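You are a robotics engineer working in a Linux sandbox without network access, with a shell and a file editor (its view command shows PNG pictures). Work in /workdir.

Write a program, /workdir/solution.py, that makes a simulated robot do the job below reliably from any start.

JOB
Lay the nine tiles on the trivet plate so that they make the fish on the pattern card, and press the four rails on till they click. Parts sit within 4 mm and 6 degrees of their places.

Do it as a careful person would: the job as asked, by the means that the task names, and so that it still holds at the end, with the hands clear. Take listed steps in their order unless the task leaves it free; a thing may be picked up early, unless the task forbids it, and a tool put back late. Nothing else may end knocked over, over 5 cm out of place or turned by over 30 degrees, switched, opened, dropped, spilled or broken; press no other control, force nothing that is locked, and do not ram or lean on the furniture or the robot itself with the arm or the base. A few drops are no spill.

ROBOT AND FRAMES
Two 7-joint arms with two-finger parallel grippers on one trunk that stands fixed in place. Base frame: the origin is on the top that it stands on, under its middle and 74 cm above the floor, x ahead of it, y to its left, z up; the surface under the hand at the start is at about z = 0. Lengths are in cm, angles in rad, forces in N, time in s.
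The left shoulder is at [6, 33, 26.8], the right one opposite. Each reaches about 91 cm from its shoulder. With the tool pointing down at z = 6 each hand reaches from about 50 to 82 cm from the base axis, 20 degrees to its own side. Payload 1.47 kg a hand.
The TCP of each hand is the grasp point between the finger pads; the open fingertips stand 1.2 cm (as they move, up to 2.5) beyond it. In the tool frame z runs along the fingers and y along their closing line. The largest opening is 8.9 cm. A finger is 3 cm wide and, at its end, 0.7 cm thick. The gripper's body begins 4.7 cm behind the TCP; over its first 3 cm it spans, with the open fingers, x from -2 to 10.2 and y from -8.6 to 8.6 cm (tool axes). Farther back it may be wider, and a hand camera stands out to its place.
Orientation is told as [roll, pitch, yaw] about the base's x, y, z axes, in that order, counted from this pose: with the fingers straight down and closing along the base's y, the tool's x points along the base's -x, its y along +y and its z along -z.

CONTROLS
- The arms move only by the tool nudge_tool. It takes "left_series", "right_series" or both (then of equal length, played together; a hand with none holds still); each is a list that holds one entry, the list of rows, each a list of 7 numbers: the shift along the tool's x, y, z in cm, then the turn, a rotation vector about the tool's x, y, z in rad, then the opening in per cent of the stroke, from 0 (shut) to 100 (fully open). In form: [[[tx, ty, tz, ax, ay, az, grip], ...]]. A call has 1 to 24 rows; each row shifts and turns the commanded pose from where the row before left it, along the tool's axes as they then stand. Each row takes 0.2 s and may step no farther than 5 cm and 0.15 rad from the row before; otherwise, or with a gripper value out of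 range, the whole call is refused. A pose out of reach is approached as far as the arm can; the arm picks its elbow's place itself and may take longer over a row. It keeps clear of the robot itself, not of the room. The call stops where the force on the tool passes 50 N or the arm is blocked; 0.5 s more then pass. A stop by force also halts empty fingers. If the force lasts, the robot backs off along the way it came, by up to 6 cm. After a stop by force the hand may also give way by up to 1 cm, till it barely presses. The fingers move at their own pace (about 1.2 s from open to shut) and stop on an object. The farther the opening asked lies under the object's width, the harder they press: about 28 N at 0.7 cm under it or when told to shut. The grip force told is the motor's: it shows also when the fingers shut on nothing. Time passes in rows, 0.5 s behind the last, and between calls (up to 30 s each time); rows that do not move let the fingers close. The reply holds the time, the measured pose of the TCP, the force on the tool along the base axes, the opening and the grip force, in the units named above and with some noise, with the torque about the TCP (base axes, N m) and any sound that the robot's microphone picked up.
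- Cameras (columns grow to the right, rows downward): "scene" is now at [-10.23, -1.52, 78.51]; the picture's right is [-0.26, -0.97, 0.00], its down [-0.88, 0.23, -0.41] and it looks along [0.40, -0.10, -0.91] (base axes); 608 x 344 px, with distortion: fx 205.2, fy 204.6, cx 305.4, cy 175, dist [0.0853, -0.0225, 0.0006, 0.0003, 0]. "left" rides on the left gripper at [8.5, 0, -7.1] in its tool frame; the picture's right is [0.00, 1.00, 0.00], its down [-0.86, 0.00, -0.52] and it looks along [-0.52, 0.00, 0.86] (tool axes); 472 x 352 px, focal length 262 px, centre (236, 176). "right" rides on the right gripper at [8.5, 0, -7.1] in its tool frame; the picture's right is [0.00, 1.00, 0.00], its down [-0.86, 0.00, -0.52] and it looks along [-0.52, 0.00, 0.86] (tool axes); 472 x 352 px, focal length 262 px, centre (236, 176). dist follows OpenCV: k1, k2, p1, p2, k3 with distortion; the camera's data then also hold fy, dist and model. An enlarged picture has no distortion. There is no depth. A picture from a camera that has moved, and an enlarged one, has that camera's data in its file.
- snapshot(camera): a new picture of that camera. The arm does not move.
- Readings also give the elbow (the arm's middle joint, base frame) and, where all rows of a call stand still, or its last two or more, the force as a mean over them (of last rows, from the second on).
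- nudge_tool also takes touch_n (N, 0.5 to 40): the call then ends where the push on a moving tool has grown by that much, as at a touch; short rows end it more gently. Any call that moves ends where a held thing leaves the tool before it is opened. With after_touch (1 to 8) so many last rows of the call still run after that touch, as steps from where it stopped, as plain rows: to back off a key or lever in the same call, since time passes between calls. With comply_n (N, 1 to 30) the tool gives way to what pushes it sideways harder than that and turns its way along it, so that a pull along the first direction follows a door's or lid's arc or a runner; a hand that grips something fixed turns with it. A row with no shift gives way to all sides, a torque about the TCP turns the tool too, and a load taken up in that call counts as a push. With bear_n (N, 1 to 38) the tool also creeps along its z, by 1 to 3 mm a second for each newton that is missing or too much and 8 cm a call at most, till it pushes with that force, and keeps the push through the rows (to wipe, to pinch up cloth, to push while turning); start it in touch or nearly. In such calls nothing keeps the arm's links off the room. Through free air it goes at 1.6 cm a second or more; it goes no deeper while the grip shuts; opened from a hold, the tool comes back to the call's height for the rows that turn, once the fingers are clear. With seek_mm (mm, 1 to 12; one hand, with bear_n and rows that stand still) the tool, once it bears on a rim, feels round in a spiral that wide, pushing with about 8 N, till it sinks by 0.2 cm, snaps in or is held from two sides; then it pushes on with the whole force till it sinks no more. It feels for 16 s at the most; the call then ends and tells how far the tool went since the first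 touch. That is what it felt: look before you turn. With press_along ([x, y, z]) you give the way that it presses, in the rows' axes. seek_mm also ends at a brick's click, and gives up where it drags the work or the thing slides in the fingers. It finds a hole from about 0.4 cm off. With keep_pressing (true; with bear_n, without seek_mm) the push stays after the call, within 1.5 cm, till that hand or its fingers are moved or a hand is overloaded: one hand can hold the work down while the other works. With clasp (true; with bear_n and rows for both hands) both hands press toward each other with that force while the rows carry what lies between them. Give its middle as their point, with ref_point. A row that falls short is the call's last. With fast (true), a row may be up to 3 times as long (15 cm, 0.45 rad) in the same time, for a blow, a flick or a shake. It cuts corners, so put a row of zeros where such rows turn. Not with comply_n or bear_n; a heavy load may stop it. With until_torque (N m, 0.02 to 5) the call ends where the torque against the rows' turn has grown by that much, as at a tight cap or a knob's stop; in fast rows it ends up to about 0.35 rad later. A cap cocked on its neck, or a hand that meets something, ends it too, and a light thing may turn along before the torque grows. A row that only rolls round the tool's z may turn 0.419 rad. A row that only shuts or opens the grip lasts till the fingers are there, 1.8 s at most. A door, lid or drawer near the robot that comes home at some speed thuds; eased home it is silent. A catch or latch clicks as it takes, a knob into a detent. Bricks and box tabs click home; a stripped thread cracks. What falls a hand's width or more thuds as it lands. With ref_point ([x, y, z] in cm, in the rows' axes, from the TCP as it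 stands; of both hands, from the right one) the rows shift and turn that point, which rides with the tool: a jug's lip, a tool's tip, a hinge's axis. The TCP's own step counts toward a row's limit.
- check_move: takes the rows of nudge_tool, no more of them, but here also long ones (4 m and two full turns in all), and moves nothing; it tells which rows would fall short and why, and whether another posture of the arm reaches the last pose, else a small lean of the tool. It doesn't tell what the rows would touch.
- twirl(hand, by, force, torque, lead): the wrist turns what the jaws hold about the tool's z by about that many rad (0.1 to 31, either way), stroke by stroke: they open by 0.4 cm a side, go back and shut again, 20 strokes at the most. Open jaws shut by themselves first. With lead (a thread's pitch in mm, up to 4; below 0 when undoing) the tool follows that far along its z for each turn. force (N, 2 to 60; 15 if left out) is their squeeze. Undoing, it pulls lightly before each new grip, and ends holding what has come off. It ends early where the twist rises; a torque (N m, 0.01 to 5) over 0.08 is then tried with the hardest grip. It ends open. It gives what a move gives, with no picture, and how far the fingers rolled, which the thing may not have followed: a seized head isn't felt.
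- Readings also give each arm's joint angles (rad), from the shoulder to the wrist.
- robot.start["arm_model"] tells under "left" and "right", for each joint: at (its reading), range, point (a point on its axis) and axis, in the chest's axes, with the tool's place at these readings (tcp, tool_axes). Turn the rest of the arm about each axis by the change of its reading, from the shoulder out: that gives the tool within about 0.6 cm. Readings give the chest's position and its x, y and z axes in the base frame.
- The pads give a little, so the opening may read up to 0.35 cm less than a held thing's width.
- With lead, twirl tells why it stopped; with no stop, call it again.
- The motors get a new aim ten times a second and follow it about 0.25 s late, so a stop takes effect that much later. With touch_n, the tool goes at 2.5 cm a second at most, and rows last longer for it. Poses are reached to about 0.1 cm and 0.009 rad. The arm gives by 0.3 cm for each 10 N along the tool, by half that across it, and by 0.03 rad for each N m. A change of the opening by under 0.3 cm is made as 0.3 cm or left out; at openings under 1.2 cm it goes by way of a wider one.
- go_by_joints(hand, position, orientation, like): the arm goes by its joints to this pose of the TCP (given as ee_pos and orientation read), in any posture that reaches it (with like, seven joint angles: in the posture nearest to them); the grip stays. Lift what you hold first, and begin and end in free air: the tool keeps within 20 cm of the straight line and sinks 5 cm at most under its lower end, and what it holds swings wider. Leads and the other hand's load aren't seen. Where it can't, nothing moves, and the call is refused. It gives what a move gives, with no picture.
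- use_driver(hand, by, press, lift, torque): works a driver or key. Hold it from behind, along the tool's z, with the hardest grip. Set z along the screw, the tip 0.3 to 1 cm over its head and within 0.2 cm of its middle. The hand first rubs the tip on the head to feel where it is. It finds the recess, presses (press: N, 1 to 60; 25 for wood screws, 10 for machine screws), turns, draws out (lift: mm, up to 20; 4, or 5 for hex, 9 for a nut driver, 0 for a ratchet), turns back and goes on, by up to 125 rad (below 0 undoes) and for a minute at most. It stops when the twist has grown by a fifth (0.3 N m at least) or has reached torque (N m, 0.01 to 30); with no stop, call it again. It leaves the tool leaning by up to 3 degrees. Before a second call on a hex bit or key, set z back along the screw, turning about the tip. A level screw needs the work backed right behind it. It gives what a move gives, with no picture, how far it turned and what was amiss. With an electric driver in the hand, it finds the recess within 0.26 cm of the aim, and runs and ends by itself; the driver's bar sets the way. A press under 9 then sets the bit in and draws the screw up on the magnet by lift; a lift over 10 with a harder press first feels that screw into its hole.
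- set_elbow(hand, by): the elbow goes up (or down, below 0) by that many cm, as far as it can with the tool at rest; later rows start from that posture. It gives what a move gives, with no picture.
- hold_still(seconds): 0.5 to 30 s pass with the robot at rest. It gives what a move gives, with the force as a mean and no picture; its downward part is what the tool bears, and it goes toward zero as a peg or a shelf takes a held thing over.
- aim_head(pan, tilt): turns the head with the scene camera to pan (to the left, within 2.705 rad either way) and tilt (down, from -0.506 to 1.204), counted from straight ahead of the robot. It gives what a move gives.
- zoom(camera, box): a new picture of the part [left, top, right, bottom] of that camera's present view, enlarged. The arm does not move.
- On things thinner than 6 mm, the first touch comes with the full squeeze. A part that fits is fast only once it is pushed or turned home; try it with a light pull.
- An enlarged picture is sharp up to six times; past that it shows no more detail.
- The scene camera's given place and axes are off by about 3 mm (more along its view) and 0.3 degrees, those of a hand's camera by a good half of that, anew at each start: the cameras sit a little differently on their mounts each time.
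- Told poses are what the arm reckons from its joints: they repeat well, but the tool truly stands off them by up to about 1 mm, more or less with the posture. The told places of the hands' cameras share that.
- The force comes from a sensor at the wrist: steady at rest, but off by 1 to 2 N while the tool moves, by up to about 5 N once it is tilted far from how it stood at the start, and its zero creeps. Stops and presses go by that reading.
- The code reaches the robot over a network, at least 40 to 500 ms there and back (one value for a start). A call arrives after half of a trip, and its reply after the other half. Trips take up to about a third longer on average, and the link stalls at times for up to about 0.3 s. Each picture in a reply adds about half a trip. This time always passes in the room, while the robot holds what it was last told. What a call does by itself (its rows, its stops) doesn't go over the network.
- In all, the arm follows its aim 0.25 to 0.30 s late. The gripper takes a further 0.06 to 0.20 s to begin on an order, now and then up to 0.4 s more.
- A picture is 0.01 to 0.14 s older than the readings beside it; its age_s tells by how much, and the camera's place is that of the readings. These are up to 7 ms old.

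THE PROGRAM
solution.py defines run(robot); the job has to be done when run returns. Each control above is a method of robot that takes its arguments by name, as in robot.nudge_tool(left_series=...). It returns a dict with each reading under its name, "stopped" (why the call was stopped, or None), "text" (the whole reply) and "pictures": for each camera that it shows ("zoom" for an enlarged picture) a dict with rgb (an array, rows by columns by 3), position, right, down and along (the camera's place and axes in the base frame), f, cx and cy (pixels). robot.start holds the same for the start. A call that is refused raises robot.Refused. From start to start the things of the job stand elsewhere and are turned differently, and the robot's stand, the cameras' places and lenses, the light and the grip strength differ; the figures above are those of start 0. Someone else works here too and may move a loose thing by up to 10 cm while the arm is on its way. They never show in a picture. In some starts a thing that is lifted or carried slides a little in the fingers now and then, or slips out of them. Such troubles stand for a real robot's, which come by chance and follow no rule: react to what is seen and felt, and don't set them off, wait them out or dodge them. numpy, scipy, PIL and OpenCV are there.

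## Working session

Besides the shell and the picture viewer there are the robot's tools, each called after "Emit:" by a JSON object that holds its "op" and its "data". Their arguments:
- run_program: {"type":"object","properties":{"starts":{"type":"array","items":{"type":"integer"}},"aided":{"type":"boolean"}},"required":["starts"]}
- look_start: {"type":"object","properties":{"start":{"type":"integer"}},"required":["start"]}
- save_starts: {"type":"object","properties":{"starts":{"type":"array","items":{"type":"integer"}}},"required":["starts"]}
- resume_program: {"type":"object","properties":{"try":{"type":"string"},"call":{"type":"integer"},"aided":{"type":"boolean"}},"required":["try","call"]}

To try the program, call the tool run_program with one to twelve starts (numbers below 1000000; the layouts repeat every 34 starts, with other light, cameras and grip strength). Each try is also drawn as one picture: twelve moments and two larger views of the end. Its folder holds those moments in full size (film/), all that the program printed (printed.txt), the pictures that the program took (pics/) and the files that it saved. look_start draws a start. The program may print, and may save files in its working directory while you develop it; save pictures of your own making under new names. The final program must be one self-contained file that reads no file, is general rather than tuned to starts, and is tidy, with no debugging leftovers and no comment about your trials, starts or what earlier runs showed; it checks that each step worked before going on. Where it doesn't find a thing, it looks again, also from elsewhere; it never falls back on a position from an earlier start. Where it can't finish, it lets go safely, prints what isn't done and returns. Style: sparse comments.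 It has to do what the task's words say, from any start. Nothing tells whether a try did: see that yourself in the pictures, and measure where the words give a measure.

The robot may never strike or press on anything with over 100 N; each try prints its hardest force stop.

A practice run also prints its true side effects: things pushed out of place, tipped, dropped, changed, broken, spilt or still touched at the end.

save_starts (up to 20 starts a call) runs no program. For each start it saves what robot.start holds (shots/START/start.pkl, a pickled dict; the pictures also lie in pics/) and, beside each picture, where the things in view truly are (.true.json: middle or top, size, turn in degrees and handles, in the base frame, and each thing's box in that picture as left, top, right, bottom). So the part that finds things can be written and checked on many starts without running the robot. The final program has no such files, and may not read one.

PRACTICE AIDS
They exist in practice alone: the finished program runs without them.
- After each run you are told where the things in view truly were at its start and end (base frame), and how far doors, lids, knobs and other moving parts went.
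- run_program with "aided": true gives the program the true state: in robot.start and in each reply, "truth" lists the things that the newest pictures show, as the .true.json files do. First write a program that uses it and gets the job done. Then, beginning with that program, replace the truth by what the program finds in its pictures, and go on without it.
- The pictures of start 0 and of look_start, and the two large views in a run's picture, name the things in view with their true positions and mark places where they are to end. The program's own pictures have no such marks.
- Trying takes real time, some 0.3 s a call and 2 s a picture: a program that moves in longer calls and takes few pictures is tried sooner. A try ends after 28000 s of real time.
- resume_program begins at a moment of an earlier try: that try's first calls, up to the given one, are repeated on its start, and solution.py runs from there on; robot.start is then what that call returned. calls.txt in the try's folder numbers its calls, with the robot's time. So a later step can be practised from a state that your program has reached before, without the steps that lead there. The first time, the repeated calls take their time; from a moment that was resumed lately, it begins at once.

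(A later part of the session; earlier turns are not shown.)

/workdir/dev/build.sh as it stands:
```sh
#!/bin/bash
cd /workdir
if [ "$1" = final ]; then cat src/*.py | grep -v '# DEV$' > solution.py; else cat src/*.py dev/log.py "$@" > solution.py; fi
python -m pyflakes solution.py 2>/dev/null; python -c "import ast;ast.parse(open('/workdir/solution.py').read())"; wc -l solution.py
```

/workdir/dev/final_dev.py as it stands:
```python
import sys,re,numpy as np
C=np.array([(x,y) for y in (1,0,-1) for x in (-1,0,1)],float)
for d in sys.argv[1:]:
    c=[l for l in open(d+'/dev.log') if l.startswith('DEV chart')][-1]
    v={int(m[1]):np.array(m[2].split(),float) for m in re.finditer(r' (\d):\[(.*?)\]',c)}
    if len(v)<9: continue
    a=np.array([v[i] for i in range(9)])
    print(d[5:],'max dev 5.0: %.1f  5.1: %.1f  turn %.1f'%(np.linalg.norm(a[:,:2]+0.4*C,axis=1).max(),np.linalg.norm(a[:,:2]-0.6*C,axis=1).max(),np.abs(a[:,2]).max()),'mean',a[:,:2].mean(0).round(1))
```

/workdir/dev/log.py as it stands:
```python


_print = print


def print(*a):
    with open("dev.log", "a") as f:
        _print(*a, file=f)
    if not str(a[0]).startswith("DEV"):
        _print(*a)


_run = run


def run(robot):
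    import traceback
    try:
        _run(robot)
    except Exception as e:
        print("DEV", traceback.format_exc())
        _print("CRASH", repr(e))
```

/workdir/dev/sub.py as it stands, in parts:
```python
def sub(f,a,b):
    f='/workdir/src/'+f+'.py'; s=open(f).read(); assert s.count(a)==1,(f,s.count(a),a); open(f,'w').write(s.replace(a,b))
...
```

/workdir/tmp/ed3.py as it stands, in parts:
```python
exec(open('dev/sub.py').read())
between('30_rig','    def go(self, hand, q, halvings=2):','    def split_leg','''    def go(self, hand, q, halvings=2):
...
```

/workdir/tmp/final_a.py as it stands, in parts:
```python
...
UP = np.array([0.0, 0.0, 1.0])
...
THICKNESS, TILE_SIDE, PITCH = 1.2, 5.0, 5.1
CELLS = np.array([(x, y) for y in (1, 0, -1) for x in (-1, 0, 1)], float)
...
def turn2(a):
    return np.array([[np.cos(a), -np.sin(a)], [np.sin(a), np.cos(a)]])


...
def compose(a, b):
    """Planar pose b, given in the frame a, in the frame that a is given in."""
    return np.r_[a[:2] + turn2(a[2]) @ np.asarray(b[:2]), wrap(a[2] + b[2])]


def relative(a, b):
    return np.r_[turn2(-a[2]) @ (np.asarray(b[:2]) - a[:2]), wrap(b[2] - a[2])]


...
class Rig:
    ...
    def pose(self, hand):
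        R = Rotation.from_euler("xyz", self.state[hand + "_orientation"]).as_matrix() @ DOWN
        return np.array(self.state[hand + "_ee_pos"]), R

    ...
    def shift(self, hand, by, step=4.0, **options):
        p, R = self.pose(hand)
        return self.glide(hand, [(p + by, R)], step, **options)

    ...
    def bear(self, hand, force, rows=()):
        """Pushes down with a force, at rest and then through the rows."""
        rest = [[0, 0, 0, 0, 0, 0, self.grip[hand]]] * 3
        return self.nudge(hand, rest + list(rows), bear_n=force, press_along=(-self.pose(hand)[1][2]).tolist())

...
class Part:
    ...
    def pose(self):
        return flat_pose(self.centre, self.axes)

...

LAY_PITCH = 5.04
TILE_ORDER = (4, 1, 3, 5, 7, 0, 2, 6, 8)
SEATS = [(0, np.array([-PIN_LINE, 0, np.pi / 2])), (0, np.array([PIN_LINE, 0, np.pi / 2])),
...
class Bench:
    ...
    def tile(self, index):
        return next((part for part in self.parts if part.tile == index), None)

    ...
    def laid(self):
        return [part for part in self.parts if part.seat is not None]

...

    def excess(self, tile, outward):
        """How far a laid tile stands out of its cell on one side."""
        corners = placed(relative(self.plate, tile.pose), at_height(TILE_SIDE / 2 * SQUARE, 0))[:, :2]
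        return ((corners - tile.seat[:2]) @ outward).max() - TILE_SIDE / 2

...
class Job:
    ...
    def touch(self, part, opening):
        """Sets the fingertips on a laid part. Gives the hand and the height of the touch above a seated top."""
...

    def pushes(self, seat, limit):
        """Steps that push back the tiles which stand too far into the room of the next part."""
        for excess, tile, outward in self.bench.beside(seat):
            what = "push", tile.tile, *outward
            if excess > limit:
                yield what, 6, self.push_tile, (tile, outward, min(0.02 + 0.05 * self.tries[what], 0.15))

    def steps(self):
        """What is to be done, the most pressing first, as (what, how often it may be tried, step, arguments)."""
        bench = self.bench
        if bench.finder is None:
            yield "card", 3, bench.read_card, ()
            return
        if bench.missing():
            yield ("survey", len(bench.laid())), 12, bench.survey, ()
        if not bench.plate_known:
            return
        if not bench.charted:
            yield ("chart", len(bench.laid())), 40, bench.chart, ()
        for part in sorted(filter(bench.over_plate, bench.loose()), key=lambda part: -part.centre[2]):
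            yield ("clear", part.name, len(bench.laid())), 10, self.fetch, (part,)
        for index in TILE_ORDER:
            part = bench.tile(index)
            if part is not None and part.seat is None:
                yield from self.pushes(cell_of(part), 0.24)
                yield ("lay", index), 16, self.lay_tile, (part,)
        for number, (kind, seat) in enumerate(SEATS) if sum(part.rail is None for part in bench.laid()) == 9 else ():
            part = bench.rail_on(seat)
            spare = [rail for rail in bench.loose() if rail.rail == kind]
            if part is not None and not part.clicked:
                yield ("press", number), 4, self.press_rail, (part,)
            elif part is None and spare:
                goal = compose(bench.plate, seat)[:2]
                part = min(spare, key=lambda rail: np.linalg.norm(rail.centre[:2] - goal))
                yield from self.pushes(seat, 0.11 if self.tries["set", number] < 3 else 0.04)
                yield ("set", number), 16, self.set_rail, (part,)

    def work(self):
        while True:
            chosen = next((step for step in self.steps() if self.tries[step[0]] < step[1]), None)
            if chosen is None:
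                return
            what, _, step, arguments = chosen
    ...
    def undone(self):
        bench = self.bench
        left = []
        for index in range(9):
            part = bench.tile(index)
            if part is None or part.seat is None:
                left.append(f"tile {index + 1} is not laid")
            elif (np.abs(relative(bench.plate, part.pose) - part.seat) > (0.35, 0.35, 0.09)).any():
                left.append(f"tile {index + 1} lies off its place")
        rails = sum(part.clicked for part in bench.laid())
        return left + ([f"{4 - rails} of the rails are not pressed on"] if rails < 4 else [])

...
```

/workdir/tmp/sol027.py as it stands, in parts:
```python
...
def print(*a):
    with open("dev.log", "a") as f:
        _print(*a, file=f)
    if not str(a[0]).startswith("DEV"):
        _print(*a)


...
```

View /workdir/start0/pics/000_scene.png

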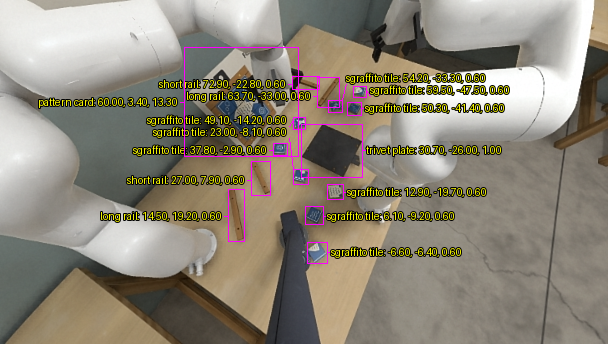

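```bash
cd /workdir && grep -n "# DEV" src/*.py | cut -c1-260; python dev/final_dev.py runs/027_* runs/025_*; grep "DEV chart" runs/027_start68/dev.log | cut -c1-400
```

```text
src/30_rig.py:28:        print("DEV heard", self.reply["heard"], name, self.state["t"]) if self.reply.get("heard") else 0  # DEV
src/30_rig.py:86:                print("DEV ASTRAY", hand, q.round(2), self.room.joints[hand].round(2)) if np.abs(joints[0] - joints[1]).max() > 3 else 0  # DEV
src/30_rig.py:101:            print("DEV REFUSED", hand, self.room.joints[hand].round(2), q.round(2), p.round(0), halvings)  # DEV
src/50_bench.py:32:        self.match = 0  # DEV
src/50_bench.py:75:            print("DEV REST", other, self.room.joints[other].round(2)) if np.abs(self.room.joints[other] - self.room.rest[other]).max() > 0.3 else 0  # DEV
src/50_bench.py:153:            print("DEV found", part.name, part.centre.round(1), np.degrees(part.axes[2, :2]).round(0), "ON EDGE" * part.on_edge) if self.calibrated else 0  # DEV
src/50_bench.py:275:        print("DEV head survey", len(self.parts), self.plate_known, "lacks", [i + 1 for i in range(9) if not self.tile(i)], [p.rail for p in self.parts if p.rail is not None])  # DEV
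src/50_bench.py:307:        print("DEV mount", hand, len(views), self.rig.mount[hand].round(4), self.plate.round(3))  # DEV
src/50_bench.py:317:        self.match = round(match, 2)  # DEV
src/50_bench.py:369:        z = view.position[2]  # DEV
src/50_bench.py:371:        print("DEV plate", (relative(self.plate, pose) * [10, 10, 57.3]).round(1), support, len(marks), round(view.position[2] - z, 2))  # DEV
src/50_bench.py:388:        print("DEV chart", *[f"{p.tile}:{(wrap((relative(self.plate, p.pose) - p.seat) * [1, 1, 2]) * [10, 10, 28.6]).round(1)}" for p in self.laid()])  # DEV
src/60_job.py:69:        print("DEV plan", part.name, part.centre.round(1), plan and (plan.hand, round(float(plan.cost), 1), round(float(plan.margin), 1), plan.bend), "t", self.rig.state["t"])  # DEV
src/60_job.py:70:        print("DEV STAGING", staging.goal.round(1), staging.hand, round(staging.cost, 1), round(staging.margin, 1), np.arccos(-staging.grip.axes[2, 2]).round(2), staging.grip.offset.round(1)) if staging else 0  # DEV
src/60_job.py:114:        print("DEV refind", shift.round(2), round(turn, 2), np.degrees(part.axes[2, :2]).round(1))  # DEV
src/60_job.py:140:        print("DEV DRAG", part.name, way.round(1), plan.hand, round(plan.margin, 1), plan.grip.axes[:, 2].round(2))  # DEV
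src/60_job.py:167:            print("DEV short", rig.reply["stopped"], (at - p).round(2), rig.state[hand + "_contact_force"])  # DEV
src/60_job.py:172:        print("DEV gripped", rig.opening(hand), rig.state[hand + "_gripper_force"], (at - p).round(2), "depth", round(tip_length(width) - self.held[2].offset[2], 2))  # DEV
src/60_job.py:185:        print("DEV carry stopped", stopped, self.rig.pose(hand)[0].round(1)) if stopped else 0  # DEV
src/60_job.py:261:        free = fit  # DEV
src/60_job.py:270:        print("DEV held", bench.match, (seen.offset - grip.offset).round(2), np.degrees(Rotation.from_matrix(seen.axes @ grip.axes.T).as_rotvec()).round(1), np.degrees(free[1][2, :2]).round(1))  # DEV
src/60_job.py:296:        print("DEV lowered", round(height, 2))  # DEV
src/60_job.py:341:        print("DEV PUSH", part.name, hand, outward, "excess", round(start - 0.35, 2), "aim", round(-deeper, 2), round(side, 1), opening, "room", round(room(side, opening), 2), "cam out", bool(R[:2, 0] @ unit(over[2]) > 0))  # DEV
src/60_job.py:346:            print("DEV pushed", (10 * (rig.pose(hand)[0] - end)[:2] @ turn2(over[2])).round(1), round(rig.pose(hand)[0][2] - level, 2), rig.reply["stopped"], rig.state[hand + "_contact_force"])  # DEV
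src/60_job.py:361:            print("DEV lowered", round(height, 2), round(bias, 2), out, along)  # DEV
src/60_job.py:381:            print("DEV press", force, round(start, 2), round(rig.pose(hand)[0][2] - tip_length(0) - LAID_TOP, 2), rig.state[hand + "_contact_force"], rig.reply.get("heard"))  # DEV
src/60_job.py:391:            print("DEV tile level", round(level, 2), round(end, 2))  # DEV
src/60_job.py:439:            if self.rig.state["t"] > 2200: return print("DEV OUT OF TIME")  # DEV
src/60_job.py:444:                print("DEV SETBACK", setback, self.rig.state["t"], "" if type(setback) is Setback else "CRASH" + __import__("traceback").format_exc())  # DEV
027_start100 max dev 5.0: 1.9  5.1: 1.4  turn 0.4 mean [-0.3 -0.2]
027_start68 max dev 5.0: 1.5  5.1: 1.2  turn 0.3 mean [0.1 0.5]
027_start69 max dev 5.0: 1.9  5.1: 1.1  turn 0.4 mean [-0.3  0.6]
027_start71 max dev 5.0: 2.8  5.1: 2.1  turn 1.3 mean [-0.6 -1.2]
027_start72 max dev 5.0: 3.1  5.1: 2.2  turn 0.3 mean [-1.6 -0.4]
027_start73 max dev 5.0: 1.6  5.1: 1.0  turn 0.7 mean [-0.1 -0. ]
027_start77 max dev 5.0: 1.6  5.1: 1.0  turn 0.3 mean [0.1 0.1]
027_start78 max dev 5.0: 2.6  5.1: 2.2  turn 1.1 mean [-0.3 -1.3]
027_start80 max dev 5.0: 1.7  5.1: 1.1  turn 0.5 mean [-0.6 -0. ]
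027_start82 max dev 5.0: 1.4  5.1: 1.0  turn 0.4 mean [-0. -0.]
027_start93 max dev 5.0: 2.3  5.1: 2.0  turn 0.4 mean [-1.4 -0.4]
027_start95 max dev 5.0: 1.4  5.1: 1.1  turn 0.4 mean [0.5 0. ]
025_start42 max dev 5.0: 1.3  5.1: 1.0  turn 0.2 mean [ 0.2 -0. ]
025_start47 max dev 5.0: 1.9  5.1: 1.4  turn 0.5 mean [-0.4 -0.3]
025_start53 max dev 5.0: 1.7  5.1: 0.8  turn 0.3 mean [-0.1  0.3]
025_start56 max dev 5.0: 1.8  5.1: 1.8  turn 1.4 mean [ 0.1 -0.7]
025_start57 max dev 5.0: 2.1  5.1: 1.7  turn 0.5 mean [-0.6 -0.2]
025_start58 max dev 5.0: 1.4  5.1: 1.0  turn 0.1 mean [0.2 0.3]
025_start59 max dev 5.0: 1.6  5.1: 1.1  turn 0.4 mean [-0.2  0.2]
025_start60 max dev 5.0: 2.7  5.1: 2.4  turn 0.6 mean [ 0.  -1.2]
025_start62 max dev 5.0: 2.6  5.1: 2.5  turn 0.5 mean [ 0.4 -0.8]
025_start64 max dev 5.0: 2.7  5.1: 2.1  turn 1.4 mean [-1.4 -0.1]
025_start65 max dev 5.0: 1.6  5.1: 1.7  turn 0.7 mean [-0.3 -0.7]
025_start67 max dev 5.0: 1.9  5.1: 1.6  turn 1.6 mean [-0.2 -0.4]
DEV chart 4:[ 0.4 -0.4  0.2]
DEV chart 4:[ 0.4 -0.8 -0.3] 1:[-0.5 -0.4 -0.5]
DEV chart 3:[ 2.4  0.3 -0.2] 4:[ 2.6 -1.  -0.1] 1:[1.7 0.1 2.3]
DEV chart 3:[0.9 0.2 0.2] 4:[ 1.1 -1.1  0.2] 1:[1.9 0.1 2.3]
DEV chart 5:[ 0.7 -0.5  0.2] 3:[0.2 0.1 0.3] 4:[ 0.3 -1.   0.4] 1:[1.9 0.1 2.3]
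DEV chart 5:[ 0.6 -0.3  0.1] 7:[0.2 2.1 0.1] 3:[-0.7  1.6  1.8] 4:[ 0.3  2.4 -0.2] 1:[ 2.2  2.8 -0.5]
DEV chart 5:[ 1.  -0.3  0.1] 7:[ 0.4  2.  -0. ] 3:[-0.6  0.2 -0.1] 0:[ 0.4  1.5 -0.1] 4:[ 0.5  2.3 -0.3] 1:[ 2.1  2.5 -0.1]
DEV chart 5:[ 0.7 -0.2  0. ] 7:[0.3 2.2 0.1] 3:[-0.5  0.3 -0.1] 0:[0.1 1.8 0.1] 4:[0.2 2.5 0.1] 2:[0.6 0.  0.2] 1:[ 0.2  2.9 -0. ]
DEV chart 6:[ 0.   0.9 -0.1] 5:[ 0.7 -0.2  0.1] 7:[0.2 2.1 0.1] 3:[-0.5  1.1 -0. ] 0:[-0.1  1.8 -0. ] 4:[0.1 2.5 0.2] 2:[0.5 0.1 0.3] 1:[ 0.2  3.  -0.2]
DEV chart 6:[-0.   0.8 -0.1] 5:[ 1.   0.  -0.1] 7:[ 0.2  2.  -0.2] 8:[ 0.7 -0.4 -0. ] 3:[-0.4  1.1 -0.2] 0:[-0.   1.5  0. ] 4:[0.2 2.4 0. ] 2:[ 0.7  0.2 -0. ] 1:[0.2 2.7 0.1]
DEV chart 6:[-0.1  0.3 -0.1] 5:[ 0.7 -0.1  0. ] 7:[0.2 1.5 0. ] 8:[ 0.5 -0.6 -0.1] 3:[-0.4  0.8 -0.2] 0:[0.  1.5 0. ] 4:[0.2 2.2 0. ] 2:[ 0.6  0.2 -0. ] 1:[0.2 2.7 0.1] None:[-0.6 -0.  -0. ]
DEV chart 6:[0.  0.6 0. ] 5:[ 0.3 -0.1 -0.2] 7:[ 0.2  1.8 -0. ] 8:[ 0.3 -0.5 -0.2] None:[ 0.8  0.2 -0.1] 3:[-0.4  0.9  0. ] 0:[-0.1  1.7  0.1] 4:[ 0.2  2.2 -0.1] 2:[ 0.6  0.2 -0.2] 1:[ 0.2  2.7 -0.1] None:[-0.8  0.3  0.4]
DEV chart 6:[-0.1  0.7 -0.1] 5:[ 0.5 -0.1 -0.1] 7:[ 0.1  1.9 -0.1] 8:[ 0.5 -0.4 -0.1] None:[ 0.3  0.4 -0. ] 3:[-0.5  0.9 -0.1] 0:[-0.   1.4  0.1] None:[ 0.1 -0.6 -0.2] 4:[ 0.1  2.3 -0. ] 2:[ 0.8  0.2 -0.1] 1:[0.1 2.6 0.1] None:[-0.4  0.2  0.1]
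DEV chart 6:[-0.1  0.8 -0. ] 5:[ 0.4  0.1 -0.1] 7:[0.2 0.8 0.1] 8:[ 0.4 -0.3 -0. ] None:[ 1.   0.4 -0.1] 3:[-0.4  1.  -0.1] 0:[-0.1  1.7  0. ] None:[ 0.1 -0.1  0. ] 4:[0.1 1.  0.2] 2:[ 0.7  0.4 -0.1] 1:[0.2 1.2 0.2] None:[-0.8  0.5  0.3]
DEV chart 6:[-0.1  0.4 -0.2] 5:[ 0.4  0.2 -0.1] 7:[0.2 1.  0.1] 8:[ 0.4 -0.2 -0.1] None:[ 0.9  0.5 -0.2] 3:[-0.4  0.6 -0.2] 0:[-0.2  0.8 -0.3] None:[ 0.1 -0.2 -0.1] 4:[0.2 1.1 0.1] 2:[ 0.7  0.4 -0.2] 1:[0.3 1.5 0. ] None:[-0.8  0.8  0.3]
DEV chart 6:[-0.1  0.5 -0.3] 5:[ 0.4  0.3 -0.1] 7:[ 0.1  0.2 -0.3] 8:[ 0.4 -0.1 -0. ] None:[ 1.   0.6 -0.1] 3:[-0.4  0.6 -0.2] 0:[-0.2  0.9 -0.2] None:[ 0.1  0.3 -0. ] 4:[ 0.1  0.4 -0.3] 2:[ 0.7  0.5 -0.1] 1:[ 0.3  0.6 -0.2] None:[-0.8  0.8  0.3]
DEV chart 6:[-0.1  0.5 -0.3] 5:[ 0.5  0.3 -0.1] 7:[ 0.1  0.3 -0.3] 8:[ 0.4 -0.  -0.1] None:[ 0.3  0.6 -0.1] 3:[-0.3  0.7 -0.2] 0:[-0.3  0.9 -0.1] None:[ 0.  -0.1 -0.1] 4:[ 0.1  0.4 -0.1] 2:[ 0.8  0.5 -0.2] 1:[ 0.   0.6 -0.1] None:[0.2 1.5 0.1] None:[-0.3  0.7  0.1]
```

```bash
cd /workdir && cat > dev/laystat.py <<'EOF'
import sys,re,numpy as np
C=np.array([(x,y) for y in (1,0,-1) for x in (-1,0,1)],float)
rows=[]
for d in sys.argv[1:]:
    prev={}; h=None; name=None; depth=None; held=None
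    for l in open(d+'/dev.log'):
        if l.startswith('DEV plan tile'): name=int(l.split()[3])-1
        if l.startswith('DEV gripped'): depth=float(l.split()[-1])
        if l.startswith('DEV held'): held=l.strip()[9:]
        if l.startswith('DEV lowered') and len(l.split())==3: h=float(l.split()[2])
        if l.startswith('DEV chart'):
            v={int(m[1]):np.array(m[2].split(),float) for m in re.finditer(r' (\d):\[(.*?)\]',l)}
            if h is not None and name in v and name not in prev:
                moved=max([np.linalg.norm((v[k]-prev[k])[:2]) for k in prev if k in v],default=0)
                rows.append((name,h,depth,*v[name],moved,d[5:],held))
            prev=v; h=None
for grp,ks in (('centre',[4]),('edge',[1,3,5,7]),('corner',[0,2,6,8])):
    print(grp)
    for r in sorted([r for r in rows if r[0] in ks],key=lambda r:r[1]):
        c=C[r[0]]; e=np.array(r[3:5])
        if grp=='edge': e=np.array([e@c,e@[-c[1],c[0]]])
        if grp=='corner': e=e*c
        print('  t%d h %.2f depth %.2f err %5.1f %5.1f turn %4.1f others %.1f %s'%(r[0],r[1],r[2],*e,r[5],r[6],r[7]))
EOF
python dev/laystat.py runs/027_*
```

```text
centre
  t4 h -0.02 depth 0.89 err  -0.5   0.6 turn -0.1 others 0.0 027_start100
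  t4 h -0.02 depth 0.92 err  -0.0  -0.9 turn -0.1 others 0.0 027_start71
  t4 h -0.02 depth 0.93 err  -0.1  -0.7 turn -0.3 others 0.0 027_start95
  t4 h -0.00 depth 0.91 err  -0.4   0.4 turn  0.0 others 0.0 027_start82
  t4 h 0.01 depth 0.97 err  -0.1   0.1 turn  0.4 others 0.0 027_start72
  t4 h 0.01 depth 0.86 err   0.4  -0.7 turn -0.0 others 0.0 027_start77
  t4 h 0.03 depth 0.80 err   0.4  -0.4 turn  0.2 others 0.0 027_start68
  t4 h 0.03 depth 0.82 err  -0.5   0.1 turn  0.3 others 0.0 027_start78
  t4 h 0.08 depth 0.92 err   1.8  -0.0 turn  0.5 others 0.0 027_start73
  t4 h 0.11 depth 0.88 err   0.6   0.1 turn -0.3 others 0.0 027_start69
  t4 h 0.29 depth 0.89 err   0.6  -0.8 turn  0.5 others 0.0 027_start80
  t4 h 0.54 depth 0.79 err   1.0   1.8 turn  1.5 others 0.0 027_start93
edge
  t3 h -0.05 depth 0.99 err  -0.9  -0.3 turn -0.1 others 1.1 027_start71
  t1 h -0.04 depth 0.97 err  -0.2  -0.3 turn -0.2 others 0.6 027_start73
  t5 h -0.03 depth 0.89 err  -0.6  -0.5 turn  0.2 others 1.2 027_start69
  t7 h -0.03 depth 0.92 err   0.6  -0.7 turn  0.7 others 1.0 027_start80
  t5 h -0.03 depth 0.93 err   0.0   0.4 turn  0.3 others 0.7 027_start95
  t5 h -0.02 depth 0.81 err  -0.2  -0.4 turn -0.1 others 2.0 027_start77
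  t7 h -0.02 depth 0.88 err  -1.0  -0.1 turn  0.4 others 1.3 027_start82
  t5 h -0.01 depth 0.97 err   0.6   0.8 turn -0.1 others 0.7 027_start100
  t3 h -0.01 depth 0.96 err   0.2  -0.3 turn -0.6 others 0.4 027_start69
  t5 h -0.01 depth 0.85 err  -0.5  -0.3 turn -0.1 others 2.3 027_start71
  t3 h -0.01 depth 0.91 err   0.3   0.2 turn  0.2 others 0.6 027_start73
  t3 h -0.01 depth 0.90 err  -0.4  -0.8 turn  0.5 others 1.1 027_start93
  t7 h -0.01 depth 0.81 err   0.1   0.0 turn -0.1 others 0.6 027_start95
  t7 h -0.00 depth 0.93 err   0.6   0.4 turn -0.3 others 0.4 027_start71
  t3 h -0.00 depth 0.86 err  -0.3   0.6 turn -0.1 others 0.4 027_start77
  t3 h -0.00 depth 0.90 err   0.3  -0.5 turn -0.1 others 1.6 027_start78
  t3 h 0.00 depth 0.90 err  -1.0  -0.2 turn -0.6 others 0.7 027_start80
  t3 h 0.00 depth 0.86 err  -0.1   0.3 turn  0.1 others 1.2 027_start82
  t5 h 0.01 depth 1.02 err   0.7  -0.5 turn  0.2 others 0.8 027_start68
  t7 h 0.01 depth 0.95 err   0.0  -0.3 turn  0.4 others 2.3 027_start72
  t7 h 0.02 depth 0.89 err   0.9   0.1 turn -0.3 others 0.4 027_start69
  t5 h 0.02 depth 0.97 err   0.6  -0.3 turn  0.1 others 1.5 027_start73
  t1 h 0.02 depth 0.85 err  -0.1   0.3 turn -0.2 others 0.6 027_start78
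  t7 h 0.03 depth 0.73 err   0.6  -0.3 turn -0.3 others 0.5 027_start77
  t7 h 0.03 depth 0.84 err  -0.6  -0.6 turn  0.6 others 1.4 027_start78
  t1 h 0.03 depth 0.89 err   0.9  -0.1 turn -0.2 others 0.3 027_start82
  t7 h 0.03 depth 0.91 err  -0.3  -0.6 turn  0.2 others 2.7 027_start93
  t3 h 0.04 depth 0.95 err   0.8   0.1 turn -0.1 others 1.4 027_start100
  t5 h 0.04 depth 0.88 err   1.1   0.3 turn -0.2 others 0.9 027_start78
  t1 h 0.05 depth 0.87 err  -2.1   0.1 turn -0.2 others 2.4 027_start72
  t5 h 0.05 depth 0.86 err  -0.4   0.1 turn -0.0 others 1.1 027_start82
  t1 h 0.05 depth 0.96 err   0.5   0.6 turn -0.4 others 0.9 027_start93
  t1 h 0.06 depth 0.94 err  -0.4  -0.5 turn  0.1 others 0.8 027_start69
  t3 h 0.06 depth 0.89 err   0.1  -0.1 turn -0.4 others 0.5 027_start95
  t1 h 0.07 depth 0.91 err   0.4  -0.2 turn  0.3 others 0.3 027_start71
  t5 h 0.07 depth 0.92 err   1.7   0.8 turn  0.3 others 0.4 027_start72
  t7 h 0.07 depth 0.85 err  -1.8   0.1 turn  0.7 others 3.7 027_start73
  t1 h 0.07 depth 0.87 err  -0.4  -0.2 turn  0.6 others 0.1 027_start77
  t1 h 0.07 depth 0.90 err   0.2   0.0 turn -0.4 others 0.3 027_start80
  t1 h 0.07 depth 0.87 err   0.8  -0.6 turn -0.2 others 0.2 027_start95
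  t1 h 0.09 depth 0.87 err   0.6  -0.3 turn  0.6 others 0.1 027_start100
  t7 h 0.09 depth 0.93 err  -2.1   0.2 turn  0.1 others 3.4 027_start68
  t5 h 0.09 depth 0.90 err  -0.3   0.1 turn  0.6 others 1.9 027_start80
  t3 h 0.11 depth 0.98 err  -2.4  -0.3 turn -0.2 others 2.3 027_start68
  t5 h 0.13 depth 0.88 err   1.6  -0.1 turn -0.2 others 0.9 027_start93
  t1 h 0.61 depth 0.57 err  -0.4   0.5 turn -0.5 others 0.4 027_start68
  t7 h 0.72 depth 0.74 err   0.2  -0.8 turn -0.3 others 1.2 027_start100
  t3 h 0.73 depth 0.75 err   0.8   0.6 turn  0.1 others 0.2 027_start72
corner
  t8 h 0.37 depth 0.78 err   1.0  -0.2 turn  0.2 others 2.3 027_start69
  t6 h 0.44 depth 0.63 err   0.4  -1.6 turn  0.2 others 2.5 027_start93
  t0 h 0.55 depth 0.75 err   0.3   0.1 turn -0.2 others 0.7 027_start73
  t8 h 0.60 depth 0.60 err   0.7   0.4 turn -0.0 others 0.4 027_start68
  t2 h 0.61 depth 0.67 err  -0.6  -0.1 turn -0.3 others 0.9 027_start80
  t8 h 0.61 depth 0.64 err  -0.2   0.2 turn  0.4 others 1.7 027_start95
  t6 h 0.63 depth 0.66 err   0.4  -0.3 turn  0.2 others 0.7 027_start100
  t0 h 0.64 depth 0.67 err  -0.4   1.5 turn -0.1 others 1.4 027_start68
  t6 h 0.64 depth 0.65 err  -0.0  -0.9 turn -0.1 others 0.8 027_start68
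  t6 h 0.64 depth 0.62 err   0.3  -0.4 turn  0.0 others 1.0 027_start69
  t2 h 0.65 depth 0.67 err   0.4   0.2 turn  0.3 others 1.8 027_start82
  t6 h 0.65 depth 0.69 err   0.1   0.1 turn  0.2 others 0.5 027_start95
  t0 h 0.66 depth 0.76 err   0.0  -0.1 turn  0.0 others 0.3 027_start71
  t6 h 0.66 depth 0.57 err   1.0   0.7 turn -0.1 others 0.4 027_start72
  t2 h 0.67 depth 0.65 err   0.2   0.3 turn  0.4 others 1.1 027_start100
  t2 h 0.67 depth 0.64 err  -0.4  -0.4 turn  0.2 others 0.7 027_start77
  t6 h 0.67 depth 0.66 err   0.3  -0.1 turn -0.5 others 1.3 027_start77
  t2 h 0.68 depth 0.69 err   0.6   0.0 turn  0.2 others 1.9 027_start68
  t8 h 0.68 depth 0.70 err   0.2   0.2 turn -0.2 others 0.8 027_start72
  t6 h 0.68 depth 0.70 err  -0.2   0.3 turn -0.4 others 0.8 027_start73
  t8 h 0.68 depth 0.71 err   0.3   1.1 turn  0.1 others 0.9 027_start82
  t8 h 0.69 depth 0.69 err   0.7   0.6 turn  0.2 others 0.3 027_start100
  t6 h 0.69 depth 0.69 err   0.3   0.3 turn -0.0 others 0.8 027_start71
  t2 h 0.69 depth 0.65 err  -0.3   0.2 turn  0.1 others 0.8 027_start78
  t8 h 0.69 depth 0.67 err  -0.2   0.3 turn  0.4 others 1.5 027_start78
  t0 h 0.70 depth 0.69 err  -0.1   0.5 turn -0.1 others 0.6 027_start100
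  t2 h 0.70 depth 0.64 err   0.1   0.1 turn  0.1 others 1.2 027_start69
  t2 h 0.70 depth 0.68 err  -0.1  -0.2 turn  0.2 others 0.6 027_start71
  t8 h 0.70 depth 0.75 err  -0.3   0.3 turn -0.0 others 1.0 027_start77
  t8 h 0.71 depth 0.63 err  -0.5  -0.3 turn -0.0 others 1.3 027_start71
  t6 h 0.71 depth 0.70 err  -0.4   0.3 turn  0.5 others 1.7 027_start78
  t2 h 0.71 depth 0.73 err   0.1   0.3 turn -0.4 others 1.6 027_start95
  t0 h 0.72 depth 0.69 err   0.5   0.0 turn  0.0 others 1.2 027_start78
  t6 h 0.72 depth 0.82 err   0.8   0.8 turn -0.1 others 0.3 027_start80
  t0 h 0.73 depth 0.66 err  -0.1   0.2 turn  0.3 others 0.2 027_start69
  t2 h 0.74 depth 0.68 err   0.6   0.3 turn  1.1 others 1.5 027_start73
  t0 h 0.74 depth 0.74 err   0.5  -0.4 turn  0.2 others 0.9 027_start80
  t6 h 0.74 depth 0.80 err   0.3   0.6 turn  0.2 others 0.6 027_start82
  t0 h 0.74 depth 0.69 err  -0.2  -0.1 turn -0.0 others 0.4 027_start95
  t0 h 0.77 depth 0.67 err   1.1   0.4 turn -0.2 others 0.6 027_start72
  t2 h 0.78 depth 0.72 err  -0.1   0.0 turn  0.8 others 1.4 027_start72
  t8 h 0.79 depth 0.80 err   1.1   0.0 turn  0.4 others 0.7 027_start73
  t0 h 0.79 depth 0.74 err   0.5   0.9 turn -0.5 others 1.0 027_start93
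  t2 h 0.80 depth 0.74 err  -0.5   0.4 turn -0.0 others 1.9 027_start93
  t8 h 0.80 depth 0.70 err   1.6   0.4 turn -0.1 others 1.2 027_start93
  t8 h 0.83 depth 0.78 err   0.1   0.1 turn -0.2 others 0.8 027_start80
  t0 h 0.90 depth 0.76 err  -0.5   0.8 turn  0.2 others 1.4 027_start82
```

```bash
cd /workdir && cat dev/sub.py && python - <<'EOF'
exec(open('dev/sub.py').read())
sub('50_bench','''    def excess(self, tile, outward):''','''    def stray(self, tile):
        """How far a laid tile lies from the middle of its ninth of the frame, along the base's axes."""
        return tile.centre[:2] - compose(self.plate, np.r_[PITCH * CELLS[tile.tile], 0])[:2]

    def excess(self, tile, outward):''')
sub('60_job','''    def pushes(self, seat, limit):''','''    def centre_tile(self, part):
        """Draws a framed tile to the middle of its place, with the fingertips on its top."""
        rig, way = self.rig, np.r_[-self.bench.stray(part), 0]
        self.bench.charted = False
        hand, _ = self.touch(part, 0.0)
        p, R = rig.pose(hand)
        rig.bear(hand, 7, rig.rows(hand, [(p + way, R)], 0.05))
        print("DEV CENTRE", part.tile, (10 * way[:2] @ turn2(self.bench.plate[2])).round(1), (10 * (rig.pose(hand)[0] - p)[:2] @ turn2(self.bench.plate[2])).round(1), rig.state[hand + "_contact_force"], rig.reply["stopped"])  # DEV
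        rig.shift(hand, 2.5 * UP, 1.0)

    def pushes(self, seat, limit):''')
sub('60_job','''                yield ("set", number), 16, self.set_rail, (part,)
''','''                yield ("set", number), 16, self.set_rail, (part,)
        if sum(part.clicked for part in bench.laid()) == 4:
            strays = {part: np.linalg.norm(bench.stray(part)) for part in bench.laid() if part.rail is None}
            for part in sorted(strays, key=strays.get, reverse=True):
                if strays[part] > STRAY_LIMIT:
                    yield ("centre", part.tile), 3, self.centre_tile, (part,)
''')
sub('60_job','''            elif (np.abs(relative(bench.plate, part.pose) - part.seat) > (0.35, 0.35, 0.09)).any():''','''            elif np.linalg.norm(bench.stray(part)) > 0.4 or abs(relative(bench.plate, part.pose)[2]) > 0.1:''')
sub('50_bench','LAY_PITCH = 5.04\n','LAY_PITCH, STRAY_LIMIT = 5.04, 0.25\n')
EOF
echo 'STRAY_LIMIT = 0.17' > dev/stray.py; dev/build.sh dev/stray.py; tail -3 solution.py
```

```text
def sub(f,a,b):
    f='/workdir/src/'+f+'.py'; s=open(f).read(); assert s.count(a)==1,(f,s.count(a),a); open(f,'w').write(s.replace(a,b))
def between(f,a,b,new):
    f='/workdir/src/'+f+'.py'; s=open(f).read(); assert s.count(a)==1,(f,a); i=s.index(a); j=s.index(b,i+1) if b else len(s); open(f,'w').write(s[:i]+new+s[j:])
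2127 solution.py
        print("DEV", traceback.format_exc())
        _print("CRASH", repr(e))
STRAY_LIMIT = 0.17
```

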